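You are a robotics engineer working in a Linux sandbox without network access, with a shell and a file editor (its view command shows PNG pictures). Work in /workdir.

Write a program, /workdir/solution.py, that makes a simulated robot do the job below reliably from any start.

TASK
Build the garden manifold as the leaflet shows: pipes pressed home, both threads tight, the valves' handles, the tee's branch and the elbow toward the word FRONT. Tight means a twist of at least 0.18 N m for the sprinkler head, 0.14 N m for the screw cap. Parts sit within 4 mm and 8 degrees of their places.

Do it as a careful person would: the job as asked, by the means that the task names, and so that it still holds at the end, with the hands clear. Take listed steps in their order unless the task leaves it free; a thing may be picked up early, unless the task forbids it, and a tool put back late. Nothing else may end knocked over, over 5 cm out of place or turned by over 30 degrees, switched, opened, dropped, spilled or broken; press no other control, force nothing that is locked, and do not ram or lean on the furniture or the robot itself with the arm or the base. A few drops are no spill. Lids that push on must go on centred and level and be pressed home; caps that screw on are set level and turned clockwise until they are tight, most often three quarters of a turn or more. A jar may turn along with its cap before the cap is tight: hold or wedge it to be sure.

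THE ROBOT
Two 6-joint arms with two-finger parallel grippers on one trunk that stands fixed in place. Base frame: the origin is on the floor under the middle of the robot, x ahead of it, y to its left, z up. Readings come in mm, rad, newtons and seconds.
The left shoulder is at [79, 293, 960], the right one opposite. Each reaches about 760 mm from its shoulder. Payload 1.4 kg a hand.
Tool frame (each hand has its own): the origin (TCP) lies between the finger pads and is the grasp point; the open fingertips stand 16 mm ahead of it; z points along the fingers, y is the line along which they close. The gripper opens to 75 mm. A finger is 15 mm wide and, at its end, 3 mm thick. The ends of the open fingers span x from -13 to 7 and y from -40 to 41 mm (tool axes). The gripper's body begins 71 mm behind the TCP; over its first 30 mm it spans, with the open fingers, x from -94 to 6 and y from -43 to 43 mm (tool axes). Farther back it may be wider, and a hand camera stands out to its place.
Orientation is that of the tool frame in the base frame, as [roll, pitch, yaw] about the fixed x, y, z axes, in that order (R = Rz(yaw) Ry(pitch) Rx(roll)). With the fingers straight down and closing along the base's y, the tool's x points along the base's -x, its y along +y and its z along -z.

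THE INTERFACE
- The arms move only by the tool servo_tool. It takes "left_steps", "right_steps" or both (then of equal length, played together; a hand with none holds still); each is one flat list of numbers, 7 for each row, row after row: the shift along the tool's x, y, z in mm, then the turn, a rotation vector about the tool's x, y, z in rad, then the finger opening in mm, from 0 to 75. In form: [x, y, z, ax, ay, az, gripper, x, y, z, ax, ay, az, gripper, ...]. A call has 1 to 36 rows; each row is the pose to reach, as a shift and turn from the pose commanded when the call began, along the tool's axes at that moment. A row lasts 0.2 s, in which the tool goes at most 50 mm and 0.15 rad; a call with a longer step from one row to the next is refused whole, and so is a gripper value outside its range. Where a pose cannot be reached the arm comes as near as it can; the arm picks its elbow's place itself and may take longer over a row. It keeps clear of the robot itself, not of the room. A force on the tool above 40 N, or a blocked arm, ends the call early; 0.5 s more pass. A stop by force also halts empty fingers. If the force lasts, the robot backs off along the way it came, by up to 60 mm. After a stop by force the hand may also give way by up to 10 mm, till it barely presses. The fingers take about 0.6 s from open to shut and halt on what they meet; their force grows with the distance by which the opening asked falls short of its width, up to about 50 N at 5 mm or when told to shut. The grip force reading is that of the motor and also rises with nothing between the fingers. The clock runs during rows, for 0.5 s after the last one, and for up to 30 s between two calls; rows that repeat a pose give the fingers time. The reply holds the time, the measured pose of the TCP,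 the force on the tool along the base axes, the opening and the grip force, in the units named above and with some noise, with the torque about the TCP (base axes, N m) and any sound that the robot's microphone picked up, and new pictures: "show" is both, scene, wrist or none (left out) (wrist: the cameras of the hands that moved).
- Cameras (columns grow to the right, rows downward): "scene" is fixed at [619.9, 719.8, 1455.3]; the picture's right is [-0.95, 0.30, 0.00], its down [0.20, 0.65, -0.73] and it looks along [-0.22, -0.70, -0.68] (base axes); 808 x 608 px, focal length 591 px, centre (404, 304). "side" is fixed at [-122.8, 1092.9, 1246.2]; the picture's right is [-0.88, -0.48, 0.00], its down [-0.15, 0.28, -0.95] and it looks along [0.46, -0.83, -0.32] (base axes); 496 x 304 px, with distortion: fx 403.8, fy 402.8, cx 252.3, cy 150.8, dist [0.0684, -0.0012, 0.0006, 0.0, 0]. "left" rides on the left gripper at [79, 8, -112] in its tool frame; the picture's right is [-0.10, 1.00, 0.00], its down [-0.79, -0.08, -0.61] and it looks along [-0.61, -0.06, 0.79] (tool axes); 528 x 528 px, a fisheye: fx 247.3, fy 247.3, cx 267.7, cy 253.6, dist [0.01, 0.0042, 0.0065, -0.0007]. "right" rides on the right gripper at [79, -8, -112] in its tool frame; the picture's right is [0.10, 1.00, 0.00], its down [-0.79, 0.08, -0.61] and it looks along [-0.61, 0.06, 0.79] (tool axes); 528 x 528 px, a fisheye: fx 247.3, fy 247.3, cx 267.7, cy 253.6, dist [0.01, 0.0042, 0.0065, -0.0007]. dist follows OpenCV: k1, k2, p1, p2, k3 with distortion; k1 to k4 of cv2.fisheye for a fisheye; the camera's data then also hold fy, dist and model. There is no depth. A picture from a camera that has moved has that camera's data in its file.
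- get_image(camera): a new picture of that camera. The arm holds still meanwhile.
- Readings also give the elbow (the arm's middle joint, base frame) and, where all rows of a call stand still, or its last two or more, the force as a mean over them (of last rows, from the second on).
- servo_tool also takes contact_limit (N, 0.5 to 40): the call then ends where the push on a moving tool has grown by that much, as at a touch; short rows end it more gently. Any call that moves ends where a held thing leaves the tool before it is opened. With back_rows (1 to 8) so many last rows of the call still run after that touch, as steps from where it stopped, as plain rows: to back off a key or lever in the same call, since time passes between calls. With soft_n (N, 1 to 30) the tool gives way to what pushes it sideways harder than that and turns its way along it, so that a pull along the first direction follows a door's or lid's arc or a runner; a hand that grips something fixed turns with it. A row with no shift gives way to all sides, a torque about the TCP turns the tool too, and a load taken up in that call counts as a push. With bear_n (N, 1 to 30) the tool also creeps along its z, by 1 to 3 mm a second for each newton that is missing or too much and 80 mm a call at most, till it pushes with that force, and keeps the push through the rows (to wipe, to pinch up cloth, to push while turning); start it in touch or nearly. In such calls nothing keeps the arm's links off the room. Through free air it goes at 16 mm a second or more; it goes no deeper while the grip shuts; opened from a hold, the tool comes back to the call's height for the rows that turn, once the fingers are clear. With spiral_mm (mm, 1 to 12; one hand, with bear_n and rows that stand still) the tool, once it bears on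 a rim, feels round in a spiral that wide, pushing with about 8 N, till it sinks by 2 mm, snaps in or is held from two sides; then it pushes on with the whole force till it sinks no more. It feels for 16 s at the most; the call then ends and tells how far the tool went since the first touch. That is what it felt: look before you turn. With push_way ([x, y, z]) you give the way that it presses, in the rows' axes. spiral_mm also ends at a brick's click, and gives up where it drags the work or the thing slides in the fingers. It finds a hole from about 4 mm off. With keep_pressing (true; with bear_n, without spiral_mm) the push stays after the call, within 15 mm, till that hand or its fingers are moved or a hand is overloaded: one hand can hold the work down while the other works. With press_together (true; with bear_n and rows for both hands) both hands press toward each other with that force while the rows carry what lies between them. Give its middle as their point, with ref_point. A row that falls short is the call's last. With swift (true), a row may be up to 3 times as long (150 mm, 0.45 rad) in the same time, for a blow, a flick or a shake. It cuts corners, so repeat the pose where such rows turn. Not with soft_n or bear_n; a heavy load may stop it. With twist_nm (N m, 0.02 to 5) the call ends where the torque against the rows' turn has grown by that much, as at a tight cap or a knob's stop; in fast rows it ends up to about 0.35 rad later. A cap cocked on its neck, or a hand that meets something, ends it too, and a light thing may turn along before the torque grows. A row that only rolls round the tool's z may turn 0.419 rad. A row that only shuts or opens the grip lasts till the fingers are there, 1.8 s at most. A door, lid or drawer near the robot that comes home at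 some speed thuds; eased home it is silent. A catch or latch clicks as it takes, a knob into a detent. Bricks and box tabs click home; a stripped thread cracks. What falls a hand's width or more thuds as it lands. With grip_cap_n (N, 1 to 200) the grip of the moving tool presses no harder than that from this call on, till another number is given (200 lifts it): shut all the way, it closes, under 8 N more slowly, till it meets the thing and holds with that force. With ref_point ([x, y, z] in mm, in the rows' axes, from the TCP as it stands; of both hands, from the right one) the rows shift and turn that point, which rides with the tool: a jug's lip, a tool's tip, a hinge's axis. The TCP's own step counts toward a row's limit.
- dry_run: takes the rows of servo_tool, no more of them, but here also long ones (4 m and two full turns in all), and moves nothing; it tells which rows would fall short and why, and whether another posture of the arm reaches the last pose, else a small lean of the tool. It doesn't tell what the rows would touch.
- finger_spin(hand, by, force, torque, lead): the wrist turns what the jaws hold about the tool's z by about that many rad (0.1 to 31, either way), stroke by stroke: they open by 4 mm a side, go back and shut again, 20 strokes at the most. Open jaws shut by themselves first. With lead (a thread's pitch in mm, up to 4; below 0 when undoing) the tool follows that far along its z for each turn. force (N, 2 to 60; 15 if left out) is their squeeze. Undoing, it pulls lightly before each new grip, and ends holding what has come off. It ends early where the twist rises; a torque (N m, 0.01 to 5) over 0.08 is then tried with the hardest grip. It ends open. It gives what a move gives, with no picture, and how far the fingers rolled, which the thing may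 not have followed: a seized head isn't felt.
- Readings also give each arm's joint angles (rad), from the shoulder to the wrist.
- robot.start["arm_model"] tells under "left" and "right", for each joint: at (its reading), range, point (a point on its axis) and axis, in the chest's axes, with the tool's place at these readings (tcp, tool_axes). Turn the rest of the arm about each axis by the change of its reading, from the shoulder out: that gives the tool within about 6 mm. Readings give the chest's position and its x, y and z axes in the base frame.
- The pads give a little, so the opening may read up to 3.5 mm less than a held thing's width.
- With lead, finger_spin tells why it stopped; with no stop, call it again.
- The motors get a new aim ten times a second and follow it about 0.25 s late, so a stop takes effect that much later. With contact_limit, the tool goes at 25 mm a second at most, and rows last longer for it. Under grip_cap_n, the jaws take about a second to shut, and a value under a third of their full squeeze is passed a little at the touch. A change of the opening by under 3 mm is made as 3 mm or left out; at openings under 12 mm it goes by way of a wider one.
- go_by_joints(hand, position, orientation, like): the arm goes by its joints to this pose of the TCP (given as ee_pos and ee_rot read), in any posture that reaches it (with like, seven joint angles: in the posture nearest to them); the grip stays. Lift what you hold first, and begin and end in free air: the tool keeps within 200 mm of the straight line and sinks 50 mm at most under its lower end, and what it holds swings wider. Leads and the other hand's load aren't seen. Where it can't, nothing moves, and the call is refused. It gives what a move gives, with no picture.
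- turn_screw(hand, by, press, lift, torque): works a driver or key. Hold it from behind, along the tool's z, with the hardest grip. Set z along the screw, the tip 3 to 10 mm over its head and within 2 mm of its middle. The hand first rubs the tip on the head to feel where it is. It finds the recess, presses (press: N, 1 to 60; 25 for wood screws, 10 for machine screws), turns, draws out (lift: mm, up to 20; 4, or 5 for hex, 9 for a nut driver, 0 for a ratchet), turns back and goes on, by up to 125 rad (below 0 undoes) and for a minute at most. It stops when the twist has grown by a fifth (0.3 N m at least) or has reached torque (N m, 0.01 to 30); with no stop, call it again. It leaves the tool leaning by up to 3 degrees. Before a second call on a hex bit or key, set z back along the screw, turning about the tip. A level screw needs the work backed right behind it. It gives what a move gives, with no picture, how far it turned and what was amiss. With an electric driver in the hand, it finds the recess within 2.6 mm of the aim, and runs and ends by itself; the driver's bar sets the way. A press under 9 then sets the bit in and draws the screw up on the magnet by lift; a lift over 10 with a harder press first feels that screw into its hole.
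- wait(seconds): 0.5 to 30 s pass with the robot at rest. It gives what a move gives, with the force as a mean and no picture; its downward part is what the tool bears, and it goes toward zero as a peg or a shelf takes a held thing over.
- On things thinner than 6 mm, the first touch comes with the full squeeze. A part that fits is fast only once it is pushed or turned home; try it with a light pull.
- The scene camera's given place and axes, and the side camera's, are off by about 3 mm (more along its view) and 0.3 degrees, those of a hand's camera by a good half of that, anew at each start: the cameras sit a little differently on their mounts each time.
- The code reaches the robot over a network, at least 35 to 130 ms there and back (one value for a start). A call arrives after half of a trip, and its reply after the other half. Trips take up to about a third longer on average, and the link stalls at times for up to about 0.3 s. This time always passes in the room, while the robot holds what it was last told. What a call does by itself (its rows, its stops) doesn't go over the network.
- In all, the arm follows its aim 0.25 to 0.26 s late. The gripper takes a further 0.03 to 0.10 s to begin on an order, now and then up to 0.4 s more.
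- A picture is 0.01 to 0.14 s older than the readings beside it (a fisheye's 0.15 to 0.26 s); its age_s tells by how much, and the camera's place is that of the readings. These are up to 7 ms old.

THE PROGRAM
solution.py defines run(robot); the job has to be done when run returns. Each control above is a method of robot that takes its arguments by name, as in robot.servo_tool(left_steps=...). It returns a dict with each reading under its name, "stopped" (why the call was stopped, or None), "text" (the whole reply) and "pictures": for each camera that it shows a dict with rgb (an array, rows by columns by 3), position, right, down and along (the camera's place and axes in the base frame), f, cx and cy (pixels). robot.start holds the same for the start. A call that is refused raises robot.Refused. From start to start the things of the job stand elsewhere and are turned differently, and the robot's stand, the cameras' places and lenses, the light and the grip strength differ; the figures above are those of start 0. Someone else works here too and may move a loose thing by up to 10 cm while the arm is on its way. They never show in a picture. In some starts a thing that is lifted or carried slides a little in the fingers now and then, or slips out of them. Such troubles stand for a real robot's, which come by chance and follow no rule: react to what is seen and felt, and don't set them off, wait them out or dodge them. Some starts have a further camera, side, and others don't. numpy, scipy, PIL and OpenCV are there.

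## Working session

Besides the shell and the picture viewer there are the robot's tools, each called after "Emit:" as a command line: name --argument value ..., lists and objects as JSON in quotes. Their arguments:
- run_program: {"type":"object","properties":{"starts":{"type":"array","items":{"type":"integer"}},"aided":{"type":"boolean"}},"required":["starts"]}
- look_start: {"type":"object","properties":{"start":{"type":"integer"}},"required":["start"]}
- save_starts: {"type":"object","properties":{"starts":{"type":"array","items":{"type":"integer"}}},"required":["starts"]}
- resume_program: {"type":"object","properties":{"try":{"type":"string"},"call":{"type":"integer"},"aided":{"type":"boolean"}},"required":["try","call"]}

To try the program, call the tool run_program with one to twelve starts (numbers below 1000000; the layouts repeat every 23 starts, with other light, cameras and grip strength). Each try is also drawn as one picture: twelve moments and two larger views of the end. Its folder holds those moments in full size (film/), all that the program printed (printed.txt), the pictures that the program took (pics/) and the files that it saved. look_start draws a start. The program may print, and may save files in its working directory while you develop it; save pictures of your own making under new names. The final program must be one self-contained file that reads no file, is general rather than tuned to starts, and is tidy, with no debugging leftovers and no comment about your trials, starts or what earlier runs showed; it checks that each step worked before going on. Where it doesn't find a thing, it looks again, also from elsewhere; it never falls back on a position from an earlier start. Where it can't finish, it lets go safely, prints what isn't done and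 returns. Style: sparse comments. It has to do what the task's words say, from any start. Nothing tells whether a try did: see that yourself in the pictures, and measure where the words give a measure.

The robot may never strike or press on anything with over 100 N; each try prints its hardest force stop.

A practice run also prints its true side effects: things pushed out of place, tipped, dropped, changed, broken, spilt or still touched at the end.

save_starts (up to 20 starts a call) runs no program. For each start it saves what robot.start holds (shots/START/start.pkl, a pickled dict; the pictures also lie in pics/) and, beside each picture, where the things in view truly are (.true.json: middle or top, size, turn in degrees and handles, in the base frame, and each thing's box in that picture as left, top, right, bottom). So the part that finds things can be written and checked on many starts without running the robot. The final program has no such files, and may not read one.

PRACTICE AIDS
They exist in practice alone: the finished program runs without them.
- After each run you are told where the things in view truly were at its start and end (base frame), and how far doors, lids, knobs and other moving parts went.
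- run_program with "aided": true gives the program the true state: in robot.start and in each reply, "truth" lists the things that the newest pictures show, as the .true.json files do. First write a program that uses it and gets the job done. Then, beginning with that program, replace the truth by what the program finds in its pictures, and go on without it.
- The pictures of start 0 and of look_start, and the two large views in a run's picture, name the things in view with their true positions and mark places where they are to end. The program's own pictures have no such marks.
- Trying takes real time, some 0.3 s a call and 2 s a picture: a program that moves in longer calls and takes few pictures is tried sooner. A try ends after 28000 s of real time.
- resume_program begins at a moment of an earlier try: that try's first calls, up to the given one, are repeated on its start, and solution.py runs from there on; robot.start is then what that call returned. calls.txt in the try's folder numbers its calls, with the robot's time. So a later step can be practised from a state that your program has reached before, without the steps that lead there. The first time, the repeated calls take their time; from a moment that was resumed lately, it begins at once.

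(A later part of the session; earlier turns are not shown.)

```bash
cd /workdir && cat src/n_routes.py src/o_joints.py src/p_hands.py
```

```text
# ---------------------------------------------------------------- routes of a part from hand to hand

BACK, LIFT, HOVER, HOP = 32.0, 30.0, 20.0, 1.5
SPINS = turn(2, np.radians(EVERY_SPIN))
NOTCH = 7.5 * DEG
NOTCHES = turn(2, np.arange(48) * NOTCH)
TIPS = np.vstack([balls([FINGER[0][0], FINGER[0][1], FINGER[1][2]]), PALM, CAMERA])
ROOTS = finger_balls(0)[:, 2] < -25


class Grips:
    """The grips to choose from; the last may be one that a hand has already."""

    def __init__(self, part):
        kind, self.part = kind_of(part.name), part
        self.tools, self.widths, self.costs = kind.grips, kind.widths, kind.costs
        self.slack = np.full(len(self.costs), 1.5 * (part.name == 'washer'))
        if isinstance(part.holder, Arm):
            self.tools = np.vstack([self.tools, [inverse(part.T) @ part.holder.T]])
            self.widths, self.costs = np.r_[self.widths, part.holder.gap + 1], np.r_[self.costs, np.inf]
            self.slack = np.r_[self.slack, self.slack[0] + 1]


class Station:
    """A place for a part, with the cost of holding it there by each arm, in each pose, with each grip."""

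    def __init__(self, cell, grips, poses, lift=LIFT, work=0.0, extra=0.0, tilts=(0, 81)):
        self.cell, self.grips, self.poses, self.lift, self.work, self.extra = cell, grips, poses, lift, work, extra
        self.tools = poses[:, None] @ grips.tools
        self.cost = np.full((2,) + self.tools.shape[:2], np.inf)
        self.play = np.zeros(self.cost.shape)
        up = self.tools[..., 2, :]
        lowest = (up[..., :3] @ TIPS[:, :3].T - TIPS[:, 3]).min(-1) + up[..., 3]
        tilt = np.arccos(np.clip(-up[..., 2], -1, 1))
        fair = (lowest > TABLE_Z - 2) & (np.abs(up[..., 1]) < 0.75) & (tilt < tilts[1] * DEG)
        tools, costs, tilt = self.tools[fair], np.broadcast_to(grips.costs, fair.shape)[fair], tilt[fair] - tilts[0] * DEG
        edge_on = 2.5 * np.maximum(tilt - 0.45, 0) ** 2 * (grips.part.name == 'washer')
        for cost, arm in zip(self.cost, cell.arms):
            q, margins = arm.joints(np.array([tools, tools @ pose([0, 0, -BACK]), shifted(tools, lift * UP)]))
            margin, reach = margins.min(0) + 0.04 * np.isinf(costs), norm(tools[:, :2, 3] - shoulder(arm.hand)[:2])
            cost[fair] = np.where(margin > 0.06, 0.04 / np.maximum(margin, 0.06) + 0.1 * q[0, :, 4] ** 2 + 0.04 * q[0, :, 5] ** 2
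                                  + (0.3 + 0.5 * work) * tilt ** 2 + 0.5 * tools[:, 2, 1] ** 2
                                  + (0.2 + 0.8 * work) * (reach / 600) ** 4 + edge_on, np.inf)
            for T in (T for failed, T in cell.failed if failed is arm):
                cost[fair] += np.exp(-(norm(tools[:, :3, 3] - T[:3, 3]) / 25) ** 2 - ((tools - T)[:, :3, :3] ** 2).sum((1, 2)) / 0.2)
        self.best = self.cost.min(1)

    def charge(self, cost):
        self.cost += cost
        self.best = self.cost.min(1)

    def check(self, side, k, grip):
        """Adds the cost of tight room to one choice; returns whether that had been done before."""
        if self.play[side, k, grip]:
            return True
        arm, tool, width = self.cell.arms[side], self.tools[k, grip], self.grips.widths[grip]
        obstacles = self.cell.obstacles(self.grips.part)
        backed = tool @ pose(np.outer([0, -0.2, -0.5, -1], BACK * UP))
        raised = shifted(tool, np.outer([0.5, 1], self.lift * UP))
        q = arm.joints(np.vstack([backed, raised]))[0]
        body = room(arm, q, np.array(PALM + WRIST + CAMERA), obstacles).min() - 3
        shut, wide = (clearance(carried(shifted(tool, -UP), finger_balls(width + play)), obstacles) for play in (0, PLAY))
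        lifted = clearance(carried(raised, finger_balls(width)), obstacles).min() + 2
        options = [(np.inf, PLAY)]
        for play, cost in ((PLAY, 0.0), (PLAY / 2, 0.4)):
            fingers = carried(backed, finger_balls(width + play))
            tips, roots = (clearance(fingers[:, chosen], obstacles).min() for chosen in (~ROOTS, ROOTS))
            tips, roots = min(tips, lifted) + 1.5 * self.grips.slack[grip], min(roots, body) + 1.5 * self.grips.slack[grip]
            if min(tips, roots) > 0.5 and shut > min(wide - 0.5, 0.5):
                options.append((cost + 0.8 * np.exp(-tips / 3) + 1.2 * np.exp(-roots / 5), play))
        cost, self.play[side, k, grip] = min(options)
        self.cost[side, k, grip] += cost
        self.best[side, grip] = self.cost[side, :, grip].min()
        return False

    def checked(self):
        for choice in zip(*np.nonzero(np.isfinite(self.cost))):
            self.check(*choice)
        return self.cost + self.grips.costs

    def choose(self, side, grip):
        return side, self.cost[side, :, grip].argmin(), grip


def cheapest(stations):
    """The least cost of holding a part in one and the same way at all these stations, and that way."""
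    while True:
        costs = sum(station.cost for station in stations) + stations[0].grips.costs
        choice = np.unravel_index(costs.argmin(), costs.shape)
        if np.isinf(costs[choice]) or all([station.check(*choice) for station in stations]):
            return costs[choice], choice


def widest_sweep(costs):
    """The worth of the best clockwise run through neighbouring poses, and its arm, first pose, grip and steps."""
    gain = np.where(np.isinf(costs), -np.inf, np.exp(-0.4 * costs))
    sums = np.cumsum([np.roll(gain, steps, 1) for steps in range(21)], 0)[2:]
    steps, side, k, grip = np.unravel_index(sums.argmax(), sums.shape)
    return sums.max(), (side, k, grip, steps + 2)


def steadied_sweep(turns, holds):
    """The same where one arm has to hold the part below meanwhile, and that arm's choice."""
    free, holding, options = turns.checked(), holds.checked(), [(-np.inf, None, None)]
    hand = hand_balls(turns.grips.widths.max() + PLAY)
    for side, k, grip in zip(*np.nonzero(np.isfinite(holding))):
        holder, arm, fair = holds.cell.arms[side], holds.cell.arms[1 - side], np.isfinite(free[1 - side])
        if fair.any():
            bulk = holder.bulk(holder.joints(holds.tools[k, grip])[0], holds.grips.widths[grip])
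            gaps, costs = room(arm, arm.joints(turns.tools[fair])[0], hand, bulk), np.full(free.shape, np.inf)
            costs[1 - side][fair] = free[1 - side][fair] + np.where(gaps > 3, np.exp(-np.abs(gaps) / 6), np.inf)
            worth, sweep = widest_sweep(costs)
            options.append((worth * np.exp(-0.3 * holding[side, k, grip]), sweep, (side, k, grip)))
    return max(options, key=lambda option: option[0])


def start_station(cell, grips):
    kind = kind_of(grips.part.name)
    return Station(cell, grips, kind.squared(grips.part.T) @ kind.alike)


def resting_stations(cell, grips):
    """Stations on the free spots of the table."""
    name, stations = grips.part.name, []
    kind, ways, obstacles = kind_of(name), RESTS[name][0], cell.obstacles(grips.part)
    for spot, (way, T) in product(cell.spots, zip(ways, resting(name, ways))):
        steady = way == STANDING or HOLDS[name][0] == 1
        yaws = np.arange(0, 360 / (HOLDS[name][0] if way == STANDING else 1 + (name in REVERSIBLE)), 30)
        poses = shifted(turn(2, yaws * DEG) @ T, spot)
        gaps = clearance(carried(poses, kind.skin), obstacles, -np.inf)
        for U in poses[(gaps > 20) & (apply(poses, kind.skin[:, :3])[..., 0].min(1) > cell.table[0, 0] + 22)]:
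            stations.append(Station(cell, grips, U @ kind.alike, extra=HOP + 0.8 * (not steady)))
    return stations


def plan(cell, part, goal):
    """The cheapest route to the goal: its cost, and for each station on it the arm, the pose and the grip."""
    grips, holder = Grips(part), part.holder
    if part.name == 'washer':
        end, level = (Station(cell, grips, goal.over_mouth(1, 0, lean), HOVER, 0.3) for lean in (HOOK, RELEASE))
        end.charge(level.cost / 2)
    else:
        end = Station(cell, grips, goal.seat() @ SPINS, goal.depth + HOVER, 1.0)
    if HOLDS[part.name][0] == 1:
        end.charge(np.array([0.7 * (spin > 0) + 0.5 * abs(wrap(spin * DEG)) for spin in EVERY_SPIN])[:, None])
    start = None if holder else start_station(cell, grips)
    rests = None
    for _ in range(4000):
        togo, via = end.best, np.full(end.best.shape, -1)
        if rests:
            there = np.array([rest.best for rest in rests])
            for _ in range(3):
                onward = (there + grips.costs + togo).min((1, 2)) + [rest.extra for rest in rests]
                through = there + onward[:, None, None]
                via, togo = np.where(through.min(0) < togo, through.argmin(0), via), np.minimum(through.min(0), togo)
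        route, station = [], start
        choice = (cell.arms.index(holder), len(grips.costs) - 1) if holder else None
        cost = togo[choice] if holder else (start.best + grips.costs + togo).min()
        if rests is None and cost > HOP + 1.2:
            rests = resting_stations(cell, grips)
            continue
        while station is not end and np.isfinite(cost):
            if station:
                choice = np.unravel_index((station.best + grips.costs + togo).argmin(), togo.shape)
                route.append((station, station.choose(*choice)))
            station = end if via[choice] < 0 else rests[via[choice]]
            route.append((station, station.choose(*choice)))
        if all([station.check(*choice) for station, choice in route]):
            return cost, route
    return np.inf, []


# ---------------------------------------------------------------- the leaflet

# the parts in the order of fitting, each with its outlet, counted from the brass end
LEAFLET = [('screw cap', 4), ('long pipe', 0), ('long pipe', 3), ('short pipe', 1), ('short pipe', 2),
           ('adaptor', 0), ('blue valve', 1), ('red valve', 2), ('tee', 3), ('washer', 0), ('sprinkler head', 0),
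           ('stub pipe', 1), ('stub pipe', 2), ('stub pipe', 3), ('hose tail', 1), ('elbow', 2), ('stop end', 3)]
# how far a part goes past the mouth of what takes it
DEPTHS = {'screw cap': 11.8, 'washer': 13.7, 'sprinkler head': 10.7}
HOOK, RELEASE = 20 * DEG, 9 * DEG


class Goal:
    """Where a part belongs: on the header's outlet or on the part of the goal below it."""

    def __init__(self, header, name, outlet, below):
        self.header, self.name, self.below, self.depth = header, name, below, DEPTHS.get(name, 22.3)
        self.mouth = ((0, 0, 2 * SHAPES[below.name].half[2]) if below
                      else (OUTLETS[outlet], 0, 93.1 if outlet == 4 else SOCKET_TOP))
        self.outlet, self.part, self.troubles = outlet, None, 0
        self.done = self.snapped = False

    @property
    def parent(self):
        return self.below.part if self.below else self.header

    def seat(self):
        return pose(apply(self.parent.T, self.mouth), self.header.T[:3, :3]) @ pose(-self.depth * UP)

    def over_mouth(self, height, beyond, lean):
        """The washer's poses over the mouth, its free side lowered and shifted away from the fingers."""
        return self.seat() @ SPINS @ pose([0, 9.4 - beyond, self.depth + height]) @ turn(0, lean) @ pose([0, -9.4, 0])

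    def miss(self, part):
        """The place of the part's foot from the mouth."""
        return part.T[:3, 3] - apply(self.parent.T, self.mouth)

    def home(self):
        """Pipes snap home; fittings only slide onto them."""
        return self.snapped if self.name in PIPES else self.miss(self.part)[2] < 2.5 - self.depth

    def spin(self, part):
        x, y, _ = self.header.T[:3, :3].T @ part.T[:3, 0]
        return np.arctan2(y, x)

    def askew(self, part):
        """How far a part that has a front is turned from FRONT."""
        return self.spin(part) * (HOLDS[part.name][0] == 1)

    def on_axis(self, part, height=None):
        """The part's pose straight on the mouth, with its foot at this height or else where it is."""
        height = self.miss(part)[2] if height is None else height
        return shifted(self.seat() @ turn(2, self.spin(part)), (height + self.depth) * UP)


# ---------------------------------------------------------------- taking, carrying and setting down

# a thing is plainly there where its sureness is over SURE
SURE = 0.1
SLIDE = spread((0.7, 0.3, 0.7), (0.7, 2, 0.7))


class Hands(Cell):
    """Moves one part at a time, watching it with the hands' cameras."""

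    def sureness(self, body, *views):
        return sureness(body, views, self.world.bodies)

    def move(self, arm, *poses, **options):
        if not arm.go(*poses, **options) or arm.strained():
            raise Trouble('the %s hand has met something' % arm.hand)

    def close_in(self, arm, aim, tolerance):
        """Goes to a pose that is worked out anew after each look."""
        for attempt in range(3):
            if norm(offset(arm.T, aim())[:3]) > tolerance + 0.3 * attempt:
                self.move(arm, aim(), pace=12, look=True)

    def in_hand(self, arm, part, covariance):
        """A covariance about the TCP as one of the held part."""
        A = about(-apply(inverse(arm.T), part.T[:3, 3]))
        return A @ covariance @ A.T

    def reach_for(self, arm, part, grip, opening):
        """Brings the open fingers round the part."""
        self.trying = [(arm, part.T @ grip)]
        self.travel(arm, part.T @ grip @ pose([0, 0, -BACK]), opening, look=True)
        if missing(part, [arm.view], self.world.bodies):
            if not part.holder:
                self.disown(part)
            raise Trouble('the %s is not where it was' % part.name)
        self.just_found = []
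        self.move(arm, part.T @ grip @ pose([0, 0, -12]), pace=12, look=True)
        self.close_in(arm, lambda: part.T @ grip, 1.2)

    def pinch(self, arm, part, width):
        arm.hold(PINCH if part.name == 'washer' else 0, rows=1)
        arm.hold()
        if not -4.5 < arm.gap - width < 2.5:
            self.let_go(arm, width + PLAY)
            if not part.holder:
                self.mislay(part)
            raise Trouble('the fingers missed the ' + part.name)
        arm.width = arm.gap

    def grasp(self, arm, part, grip, width):
        """Shuts the fingers on the part, which centres it between them."""
        miss = offset(inverse(arm.T) @ part.T @ grip, np.eye(4))
        self.pinch(arm, part, width)
        part.T = arm.T @ nudged(np.eye(4), miss * [1, 0, 1, 0, 1, 0]) @ inverse(grip)
        self.world.put(part, part.T, self.in_hand(arm, part, spread((1, 0.7, 1), (1.5, 2, 1.5))), arm)

    def grab(self, part, station, side, k, g):
        arm, width, grip = self.arms[side], station.grips.widths[g], station.grips.tools[g]
        self.world.put(part, station.poses[k], about_middle(part, AT_REST), part.holder)
        if part.name == 'washer':
            # it is so thin that its height is felt, by the fingertips on the top below it
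            self.reach_for(arm, part, shifted(grip, 4 * UP), width + PLAY)
            arm.touch(shifted(part.T @ grip, -2 * UP))
            part.T = shifted(part.T, (arm.T - part.T @ grip)[2, 3] * UP)
        else:
            self.reach_for(arm, part, grip, width + station.play[side, k, g])
        self.grasp(arm, part, grip, width)

    def take(self, part, station, side, k, g):
        self.grab(part, station, side, k, g)
        arm = part.holder
        arm.go(shifted(arm.T, LIFT * UP), pace=10)
        self.watch(arm)
        if part.name == 'washer' and self.sureness(part, arm.view) < SURE / 2:
            self.mislay(part)
            raise Trouble('the washer has not come along')

    def mislay(self, part):
        self.last_seen[part] = part.centre
        self.ghosts += [part] * isinstance(part.holder, Body)
        self.world.forget(part)

    def disown(self, part):
        """Gives a part up; if it has only just been found, that was some other thing."""
        self.decoys += [copy(part)] * (part in self.just_found)
        self.mislay(part)

    def watch(self, arm):
        """Makes sure how the part sits between the fingers, where it may have slid; returns whether it is seen."""
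        part = self.held(arm)
        sinking = np.r_[arm.T[2, :3], 0, 0, 0]
        self.world.doubt(part, self.in_hand(arm, part, SLIDE + 2 * np.outer(sinking, sinking)))
        expected = inverse(arm.T) @ part.T
        arm.look()
        if arm.slipped():
            self.mislay(part)
            raise Trouble('the %s has slipped from the fingers' % part.name)
        views = self.second_look(arm)
        if self.sureness(part, *views) < SURE * len(views):
            self.regain(arm, part, expected, views)
        return not missing(part, views, self.world.bodies)

    def regain(self, arm, part, expected, views):
        """Looks for the part in all the ways in which it could be between the fingers."""
        angles = np.radians(np.arange(-90, 91, 6))
        poses = arm.T @ turn(1, angles) @ expected
        shifts = np.array([(x, 0, z) for x in range(-24, 25, 2) for z in range(-24, 25, 2)]) @ arm.T[:3, :3].T
        scores = sum(templates_of(part.name).scores(Clues(view, []), poses, np.array([shifts] * len(poses))) for view in views)
        others, pads = [body for body in self.world.bodies if body is not part], carried(arm.T, finger_balls(arm.gap) - [0, 0, 4, 0])
        best, bar = None, max(self.sureness(part, *views) + 0.12, SURE)
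        for k in np.argsort(-scores.max(1))[:8]:
            shift = shifts[scores[k].argmax()]
            body = Body(part.name, part.shape, shifted(poses[k], shift))
            refine(body, views, others, spread(1.5, 3))
            score = sureness(body, views, others) - 0.1 * abs(angles[k]) - 0.004 * norm(shift)
            if score > bar and abs(clearance(pads, [body])) < 2.5 and all(overlap(body, other) < 0.05 for other in others):
                best, bar = body, score
        if best:
            self.world.put(part, best.T, self.in_hand(arm, best, 2 * SLIDE), arm)
            arm.look()
            views[:] = self.second_look(arm)

    def let_go(self, arm, opening, back=BACK):
        """Opens the fingers and draws them back."""
        if norm(arm.force) > 6:
            arm.relax()
        arm.hold(min(opening, OPEN), rows=1)
        if back:
            arm.go(shifted(arm.T @ pose([0, 0, -back]), 3 * UP), pace=12, look=True)

    def set_down(self, part, station, side, k, g):
        arm = self.arms[side]

        def aim(height):
            return shifted(station.poses[k], height * UP) @ inverse(part.T) @ arm.T

        self.trying = [(arm, aim(0))]
        self.travel(arm, aim(LIFT))
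        self.watch(arm)
        arm.go(aim(6), pace=12, look=True)
        arm.touch(aim(-3))
        self.world.put(part, station.poses[k], about_middle(part, AT_REST))
        self.let_go(arm, arm.gap + station.play[side, k, g])

    def put_away(self, arm):
        """Sets what the hand has on a free spot, and looks for it there anew."""
        part, side = self.held(arm), self.arms.index(arm)
        stations = resting_stations(self, Grips(part))
        while part.holder:
            station = min(stations, key=lambda station: station.best[side, -1] + station.extra, default=None)
            if station is None or np.isinf(station.best[side, -1]):
                self.lay_down(arm)
            elif station.check(*station.choose(side, -1)):
                self.set_down(part, station, *station.choose(side, -1))
        self.mislay(part)
        self.search([part], around(part.centre, 60))

    def lay_down(self, arm):
        """Lets go of the part as low over the table as the grip allows, however it comes to lie."""
        part, obstacles, options = self.held(arm), self.in_way_of(arm), []
        local, load = inverse(arm.T) @ part.T, self.load(arm, arm.gap + PLAY)
        for spot, swing, tilt in product(self.spots, (-0.5, 0, 0.5), np.arange(-0.3, 1.4, 0.15)):
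            T = leaning(bearing(arm, spot) + swing, tilt)
            T = shifted(T, spot - apply(T @ local, part.shape.centre))
            T = shifted(T, (1 + TABLE_Z - (carried(T, load) @ [0, 0, 1, -1]).min()) * UP)
            q, margin = arm.joints(np.array([T, shifted(T, LIFT * UP), T @ pose([0, 0, -BACK])]))
            body = Body(part.name, part.shape, T @ local)
            if margin.min() > 0.08 and clearance(carried(T, load), obstacles, -np.inf) > 15 and room(arm, q, load, obstacles)[1:].min() > 10:
                options.append((body.centre[2] + 10 * np.exp((self.table[0, 0] + 45 - spot[0]) / 30), T))
        if not options:
            raise Trouble('no way to set down the ' + part.name)
        T = min(options, key=lambda option: option[0])[1]
        self.travel(arm, shifted(T, LIFT * UP))
        arm.go(shifted(T, 6 * UP), pace=12)
        arm.touch(shifted(T, -2 * UP))
        self.mislay(part)
        self.let_go(arm, arm.gap + PLAY)
```

```bash
cd /workdir && cat src/q_fit.py src/r_job.py
```

```text
# ---------------------------------------------------------------- putting a part in its place and making it fast

NUDGE = spread((1.2, 1.2, 0.05), (0.15, 0.15, 0.3))
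ASIDE = np.stack(np.meshgrid(*[np.arange(-4, 4.1, 0.25)] * 2), -1)
GUIDED = spread((0.6, 0.6, 99), (1, 1, 999))
TIGHT, ASKEW = 0.3, 3.5 * DEG


class Fitter(Hands):

    def review(self, arm, goal):
        """Looks at the part and at the header, both of which a touch may have shifted."""
        self.world.doubt(self.header, NUDGE)
        seen = self.watch(arm)
        views = [arm.view] + [eye.view for eye in self.arms if eye is self.watcher]
        if self.sureness(self.header, *views) < SURE / 2 > self.sureness(goal.parent, *views):
            self.mislay(self.header)
            raise Trouble('the header is not where it was')
        if not seen:
            raise Trouble('the %s is not seen between the fingers' % self.held(arm).name)

    def review_guided(self, goal):
        """The same where the part is on its way down its place."""
        part = goal.part
        self.world.doubt(self.header, NUDGE)
        self.world.doubt(part, self.in_hand(part.holder, part, SLIDE))
        self.world.measure(part, goal.on_axis(part), self.world.sensitivity(goal.parent), GUIDED)
        part.holder.look()
        self.second_look(part.holder)

    def enter(self, goal, part, side, k):
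        """Taps the part onto its mouth, each time where the mouth is then likeliest to be, till it goes in."""
        arm = self.arms[side]

        def aim(height, aside=(0, 0)):
            return shifted(goal.seat() @ SPINS[k], [*aside, goal.depth + height]) @ inverse(part.T) @ arm.T

        self.trying = [(arm, aim(-goal.depth))]
        self.travel(arm, aim(HOVER), look=True)
        self.stand_by(arm, part, goal.parent)
        creep, belief = np.zeros(2), (1 + dot(ASIDE, ASIDE) / 1.5) ** -2
        for _ in range(8):
            self.review(arm, goal)
            self.move(arm, aim(8), pace=6, look=True)
            self.second_look(arm)
            for _ in range(3):
                aside = ASIDE.reshape(-1, 2)[cv2.GaussianBlur(belief, (0, 0), 2.5).argmax()]
                for _ in range(3):
                    arm.go(shifted(arm.T, 4 * UP), aim(12, aside - creep), aim(3.5, aside - creep), pace=4)
                    over = goal.miss(part)[:2]
                    creep += 0.6 * np.clip(over - aside, -2, 2)
                    if norm(over - aside) < 0.7:
                        break
                arm.touch(shifted(arm.T, -(goal.miss(part)[2] + 4.5) * UP))
                *landed, height = goal.miss(part)
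                if height > -3:
                    arm.touch(shifted(arm.T, -UP), force=4)
                    height = goal.miss(part)[2] + arm.flex(4)
                if height < -3 and norm(goal.miss(part)[:2]) < 4.5:
                    goal.part, goal.snapped, arm.sounds = part, False, ''
                    return
                off = ASIDE - (2 * over + landed) / 3
                belief *= 1 - 0.75 * np.exp(-dot(off, off) / 0.8)
            self.move(arm, shifted(arm.T, 6 * UP), aim(18), pace=6)
        raise Trouble('the %s does not go into its place' % part.name)

    def find_fitted(self, goal, views):
        """Finds how a fitted part is turned, or the washer caught; returns whether the part may be there."""
        part, riders = goal.part, [(body, body.T) for body in self.parts if body.holder is goal.part]
        others, poses = [body for body in self.world.bodies if body is not part], [part.T]
        if HOLDS[part.name][0] == 1:
            poses += list(part.T @ turn(2, np.radians(np.arange(8, 360, 8))))
        if part.name == 'washer':
            leans = turn(2, np.arange(8) * np.pi / 4) @ turn(1, 18 * DEG)
            poses = [goal.seat(), goal.on_axis(part, 0), *goal.on_axis(part, -4) @ leans]
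        body = max((Body(part.name, part.shape, T) for T in poses), key=lambda body: evidence(body, views, others)[0])
        refine(body, views, others, spread((0.7, 0.7, 1.5), (0.7, 0.7, 6)))
        if sureness(body, views, others) > SURE / 2:
            self.world.put(part, goal.on_axis(body), spread(0.4, (0.5, 0.5, 2)), goal.parent)
            for rider, T in riders:
                self.world.put(rider, T, spread(0.4, (0.5, 0.5, 2)), part)
        return not missing(body, views, others)

    def leave(self, goal, height=None, back=BACK):
        """Lets go of the part, which stays on the manifold with its foot at this height."""
        part = goal.part
        arm = part.holder
        arm.relax()
        self.world.put(part, goal.on_axis(part, height), spread((0.3, 0.3, 0.7), (0.5, 0.5, 5)), goal.parent)
        self.world.doubt(self.header, NUDGE)
        self.let_go(arm, arm.gap + PLAY, back)
        if back and not self.find_fitted(goal, self.second_look(arm)):
            raise Trouble('the %s is not seen in its place' % part.name)

    def back_out(self, goal, reason):
        part, goal.part = goal.part, None
        part.holder.go(shifted(part.holder.T, (25 - min(goal.miss(part)[2], 0)) * UP), pace=6)
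        raise Trouble('the %s %s' % (part.name, reason))

    def sink(self, goal):
        """Lets the part slide down as far as it goes with little force."""
        part, arm = goal.part, goal.part.holder
        for force in (0, 4, 8):
            arm.touch(goal.on_axis(part, -goal.depth) @ inverse(part.T) @ arm.T, force=force)
            if goal.miss(part)[2] < 3 - goal.depth or norm(goal.miss(part)[:2]) > 6:
                break
        self.review_guided(goal)
        if goal.miss(part)[2] > -8:
            self.back_out(goal, 'sticks on its way in')

    def turn_part(self, goal, angle, force=0.0):
        part, arm = goal.part, goal.part.holder
        angles = np.linspace(0, angle, int(abs(angle) / 0.08) + 2)[1:]
        return arm.touch(*goal.on_axis(part) @ turn(2, angles) @ inverse(part.T) @ arm.T, force=force, pace=20)

    def regrip(self, goal, angle):
        """Takes the part anew, in the best way to turn it by the angle and then press it."""
        part = goal.part
        if isinstance(part.holder, Arm):
            self.leave(goal, -goal.depth)
            angle = -goal.askew(part)
        grips, poses = Grips(part), part.T @ kind_of(part.name).alike[:HOLDS[part.name][0]]
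        for share in (1, 0.5, 0.2):
            stations = [Station(self, grips, poses @ turn(2, turned), 0, work, tilts=(0, 100))
                        for turned, work in ((0, 0), (share * angle, 2))]
            cost, choice = cheapest(stations)
            if np.isfinite(cost):
                self.grab(part, stations[0], *choice)
                part.holder.sounds = ''
                return
        raise Trouble('no way to take hold of the ' + part.name)

    def face_front(self, goal):
        for _ in range(10):
            angle = -goal.askew(goal.part)
            if abs(angle) < 2 * DEG:
                return
            if abs(angle) > 8 * DEG:
                if abs(self.free_turn(goal)) < 7 * DEG:
                    self.regrip(goal, angle)
                angle = self.free_turn(goal) or np.clip(angle, -7 * DEG, 7 * DEG)
            self.turn_part(goal, angle)
            self.review_guided(goal)
        if abs(goal.askew(goal.part)) > 5 * DEG:
            raise Trouble('the %s does not turn to the front' % goal.name)

    def free_turn(self, goal):
        """How far the hand can turn the part toward the front as it holds it."""
        part, arm, angles = goal.part, goal.part.holder, np.linspace(0, -goal.askew(goal.part), 13)
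        q, margin = arm.joints(goal.on_axis(part) @ turn(2, angles) @ inverse(part.T) @ arm.T)
        obstacles = [body for body in self.in_way_of(arm) if body is not part]
        gaps = room(arm, q, np.vstack([finger_balls(arm.gap)[ROOTS], PALM, WRIST, CAMERA]), obstacles)
        free = (margin > min(margin[0] - 0.01, 0.05)) & (gaps > min(gaps[0] - 1, 4))
        return angles[np.cumprod(free).sum() - 1]

    def press(self, goal):
        """Presses harder and harder till the part is home."""
        arm = goal.part.holder
        q, forces = arm.q, list(range(12, 41, 4))
        while True:
            goal.snapped |= 'snap' in arm.sounds
            if goal.home() or not forces or arm.stopped:
                return
            if goal.miss(goal.part)[2] < -goal.depth - 12:
                self.back_out(goal, 'has missed its place')
            arm.pulse(q, forces.pop(0))

    def press_home(self, goal):
        part = goal.part
        for _ in range(4):
            if not isinstance(part.holder, Arm):
                if goal.home() and abs(goal.askew(part)) < ASKEW:
                    return
                self.regrip(goal, -goal.askew(part))
            self.sink(goal)
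            self.face_front(goal)
            self.press(goal)
            self.leave(goal, -goal.depth if goal.home() else None)
        raise Trouble('the %s does not stay in its place' % goal.name)

    def hook_on(self, goal, part, side, k):
        """Hooks the washer's free side over the thread and draws it against the thread, which centres it."""
        arm = self.arms[side]

        def aim(height, beyond, lean=HOOK):
            return goal.over_mouth(height, beyond, lean)[k] @ inverse(part.T) @ arm.T

        self.trying = [(arm, aim(0, 0))]
        self.travel(arm, aim(HOVER + 5, 3), look=True)
        self.stand_by(arm, part, goal.parent)
        self.review(arm, goal)
        self.move(arm, aim(14, 3), pace=6, look=True)
        self.second_look(arm)
        self.close_in(arm, lambda: aim(11, 3), 1.5)
        toward = (goal.seat() @ SPINS[k])[:3, 1]
        arm.touch(aim(2, 3))
        PEEK(self, arm, goal, 'down')
        arm.touch(aim(0, -2), pull=2 * toward)
        PEEK(self, arm, goal, 'drawn')
        arm.touch(aim(-1, -2), force=1.5, pull=2 * toward)
        PEEK(self, arm, goal, 'press')
        arm.touch(aim(-1, -2, RELEASE), force=1.5, pull=1.5 * toward)
        PEEK(self, arm, goal, 'level')
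        arm.relax()
        PEEK(self, arm, goal, 'relax')
        goal.part = part

    def seat_washer(self, goal):
        part = goal.part
        arm = part.holder
        self.world.put(part, goal.on_axis(part, -goal.depth), spread((0.3, 0.3, 0.7), (0.5, 0.5, 5)), goal.parent)
        arm.hold(arm.gap + 7, rows=1)
        PEEK(self, arm, goal, 'open')
        arm.go(shifted(arm.T, 15 * UP), pace=6)
        PEEK(self, arm, goal, 'up')

    def screw_tight(self, goal):
        part, below = goal.part, goal.parent
        if isinstance(part.holder, Arm):
            part.holder.touch(shifted(part.holder.T, -2 * UP), force=3)
            self.turn_part(goal, -0.2, 3)
            self.leave(goal)
        turns = Station(self, Grips(part), goal.seat() @ NOTCHES, 0, 0.3, tilts=(0, 100))
        if below is self.header:
            return self.tighten(goal, turns, *widest_sweep(turns.checked()))
        # the adaptor would turn along on its pipe, so the other hand holds it
        holds = Station(self, Grips(below), below.T @ kind_of(below.name).alike, 0, tilts=(90, 115))
        worth, sweep, hold = steadied_sweep(turns, holds)
        if np.isinf(worth):
            raise Trouble('no way to hold the %s and turn the %s' % (below.name, part.name))
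        arm, width = self.arms[hold[0]], holds.grips.widths[hold[2]]
        self.reach_for(arm, below, inverse(below.T) @ holds.tools[hold[1:]], width + holds.play[hold])
        self.pinch(arm, below, width)
        self.parked.add(arm)
        self.watcher = arm
        try:
            self.tighten(goal, turns, worth, sweep)
        finally:
            self.parked.discard(arm)
            self.watcher = None
            self.let_go(arm, width + holds.play[hold])

    def tighten(self, goal, station, worth, sweep):
        """Turns the part clockwise, stroke by stroke, till two strokes in a row have ended on a high twist."""
        if np.isinf(worth):
            raise Trouble('no way to turn the ' + goal.name)
        part, (side, k, g, steps) = goal.part, sweep
        arm, grip, width = self.arms[side], station.grips.tools[g], station.grips.widths[g]
        free, tight = [0.06] * 3, 0

        def turned():
            return (k * NOTCH - goal.spin(part) + 1) % (2 * np.pi) - 1

        def rewind():
            self.world.put(part, goal.on_axis(part) @ turn(2, turned()), spread(0.5, (1, 1, 0.1)), goal.parent)

        def stroke(rise):
            rises = [rise]
            while turned() < steps * NOTCH - 0.05 and len(rises) < 30:
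                self.turn_part(goal, -min(0.1 if rises[-1] > 0.12 else 0.35, steps * NOTCH - turned()), 3)
                rises.append(arm.torque[2] - np.median(free))
                # a weak grip slips before the full twist is reached
                if rises[-1] > TIGHT or (len(rises) > 4 and min(rises[-4:]) > 0.7 * TIGHT):
                    return True, rises[-1]
                free.extend([arm.torque[2]] * int(rises[-1] < 0.12))
            return False, rises[-1]

        rewind()
        self.reach_for(arm, part, grip, width + PLAY)
        rise = 0.0
        for _ in range(int(10 * np.pi / (steps * NOTCH)) + 2):
            self.grasp(arm, part, grip, width)
            firm, rise = stroke(rise)
            tight = (tight + 1) * firm
            self.leave(goal, back=BACK * (tight > 1))
            if tight > 1:
                if goal.miss(part)[2] > 3 - goal.depth:
                    raise Trouble('the %s jams before it is down' % part.name)
                return
            self.move(arm, shifted(arm.T, 4 * UP))
            way = shifted(part.T, 4 * UP) @ turn(2, np.linspace(0, turned(), steps + 1)) @ grip
            rewind()
            self.move(arm, *way[1:], look=True)
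            self.close_in(arm, lambda: part.T @ grip, 1.8)
        raise Trouble('the %s does not get tight' % part.name)


# ---------------------------------------------------------------- the job

class Job(Fitter):

    def __init__(self, robot):
        super().__init__(robot)
        self.goals, tops = [], {}
        for name, outlet in LEAFLET:
            self.goals.append(Goal(self.header, name, outlet, tops.get(outlet)))
            if name != 'washer':
                tops[outlet] = self.goals[-1]

    def advance(self, goal):
        """Takes a part that suits the goal one step nearer to it."""
        for arm in self.arms:
            if self.held(arm) and self.held(arm).name != goal.name:
                self.put_away(arm)
        parts = [part for part in self.parts if isinstance(part.holder, Arm)]
        parts = parts or [part for part in self.loose() if part.name == goal.name]
        if not parts:
            return self.seek(goal.name)
        (_, route), part = min(((plan(self, part, goal), part) for part in parts), key=lambda option: option[0][0])
        if not route:
            if part in self.just_found:
                self.disown(part)
            elif not part.holder and self.make_room(part):
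                return
            raise Trouble('no way to bring the %s to its place' % goal.name)
        station, (side, k, grip) = route[0]
        if not part.holder:
            self.take(part, station, side, k, grip)
        elif station.work:
            (self.hook_on if goal.name == 'washer' else self.enter)(goal, part, side, k)
        else:
            self.set_down(part, station, side, k, grip)

    def make_room(self, part):
        """Takes away a neighbour that may be in the way of taking this part."""
        for other in sorted(self.loose(), key=lambda other: norm(other.centre - part.centre))[1:]:
            if norm(other.centre - part.centre) < 130:
                start = start_station(self, Grips(other))
                cost, choice = cheapest([start])
                if np.isfinite(cost):
                    self.take(other, start, *choice)
                    return True

    def seek(self, name):
        """Looks for a missing part where it was last seen, and then all over the table."""
        parts = [part for part in self.parts if part.name == name and part not in self.world.bodies]
        areas = [around(self.last_seen[part], 135) for part in parts if part in self.last_seen]
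        (x0, y0), (x1, y1) = self.table
        areas += [np.array([[x0, y], [x1, y + (y1 - y0) / 3]]) for y in np.linspace(y0, y1, 4)[:3]]
        for area in areas:
            lost = self.search(parts, area)
            self.just_found = [part for part in parts if part not in lost]
            if self.just_found:
                return
        self.decoys = []
        raise Trouble('the %s was not found' % name)

    def recover(self, goal):
        """After a mishap, frees the hands from the manifold and makes sure where things are."""
        touched = goal.part is not None
        for arm in self.arms:
            part = self.held(arm)
            touched |= norm(apply(inverse(self.header.T), arm.T[:3, 3]) / (330, 150, 350)) < 1
            if part and arm.slipped():
                self.mislay(part)
            elif part and part is goal.part:
                with suppress(Trouble):
                    self.leave(goal)
            elif arm.strained() or (part and norm(goal.miss(part)) < 20):
                with suppress(NoWay):
                    arm.go(shifted(arm.T @ pose([0, 0, 0 if part else -BACK]), 20 * UP), pace=6)
            if not self.held(arm) and arm.opening < 35:
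                arm.hold(45, rows=1)
        if touched or self.header not in self.world.bodies:
            self.find_header()
            self.inspect(goal.outlet)
        for arm in self.arms:
            if self.held(arm) and goal.troubles % 2 == 0:
                self.put_away(arm)

    def inspect(self, outlet):
        """Looks from two sides at what stands on an outlet; the goals that are not met are open again."""
        goals = [goal for goal in self.goals if goal.outlet == outlet and goal.part in self.world.bodies
                 and isinstance(goal.part.holder, Body)]
        if not goals:
            return
        self.world.doubt(self.header, NUDGE)
        views = self.look_at([(goals[-1].part.T[:3, 3] - 15 * UP, swing, 0.6, 170) for swing in (-0.5, 0.5)])
        seen = False
        for goal in goals[::-1]:
            seen |= goal.snapped
            if not seen or HOLDS[goal.name][0] == 1:
                seen = self.find_fitted(goal, views) or seen
            if not seen:
                self.mislay(goal.part)
            goal.done = goal.done and seen and abs(goal.askew(goal.part)) < ASKEW + DEG

    def install(self, goal):
        mishap, self.failed = False, []
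        for _ in range(60):
            try:
                if mishap:
                    mishap = False
                    self.recover(goal)
                if goal.parent not in self.world.bodies:
                    return
                if goal.part not in self.world.bodies:
                    goal.part = None
                    self.advance(goal)
                    continue
                {'screw cap': self.screw_tight, 'sprinkler head': self.screw_tight,
                 'washer': self.seat_washer}.get(goal.name, self.press_home)(goal)
                goal.done = True
                return
            except Trouble:
                mishap, goal.troubles = True, goal.troubles + 1
                self.failed, self.trying = self.failed + self.trying, []
                if goal.troubles > 11:
                    raise
        raise Trouble('the %s does not get to its place' % goal.name)

    def survey(self):
        self.find_boards()
        self.search_boards()
        self.find_header()
        for name in sorted({part.name for part in self.parts if part not in self.world.bodies}):
            with suppress(Trouble):
                self.seek(name)

    def open_goals(self):
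        return [goal for goal in self.goals if not goal.done]

    def build(self):
        for _ in range(4):
            while self.open_goals():
                self.install(self.open_goals()[0])
            for outlet in range(len(OUTLETS)):
                self.inspect(outlet)
            if not self.open_goals():
                return
        raise Trouble('the parts do not stay in their places')

    def withdraw(self):
        """Sets down what a hand still has, and takes both hands away."""
        for arm in self.arms:
            if self.held(arm):
                with suppress(Trouble):
                    self.put_away(arm)
        for arm in self.arms:
            self.park(arm)


def run(robot):
    job = Job(robot)
    for steps in ((job.survey, job.build), (job.withdraw,)):
        try:
            for step in steps:
                step()
        except (Trouble, robot.Refused) as trouble:
            print('Stopped: %s.' % trouble)
    if job.open_goals():
        print('Not done: %s.' % ', '.join(goal.name for goal in job.open_goals()))
```

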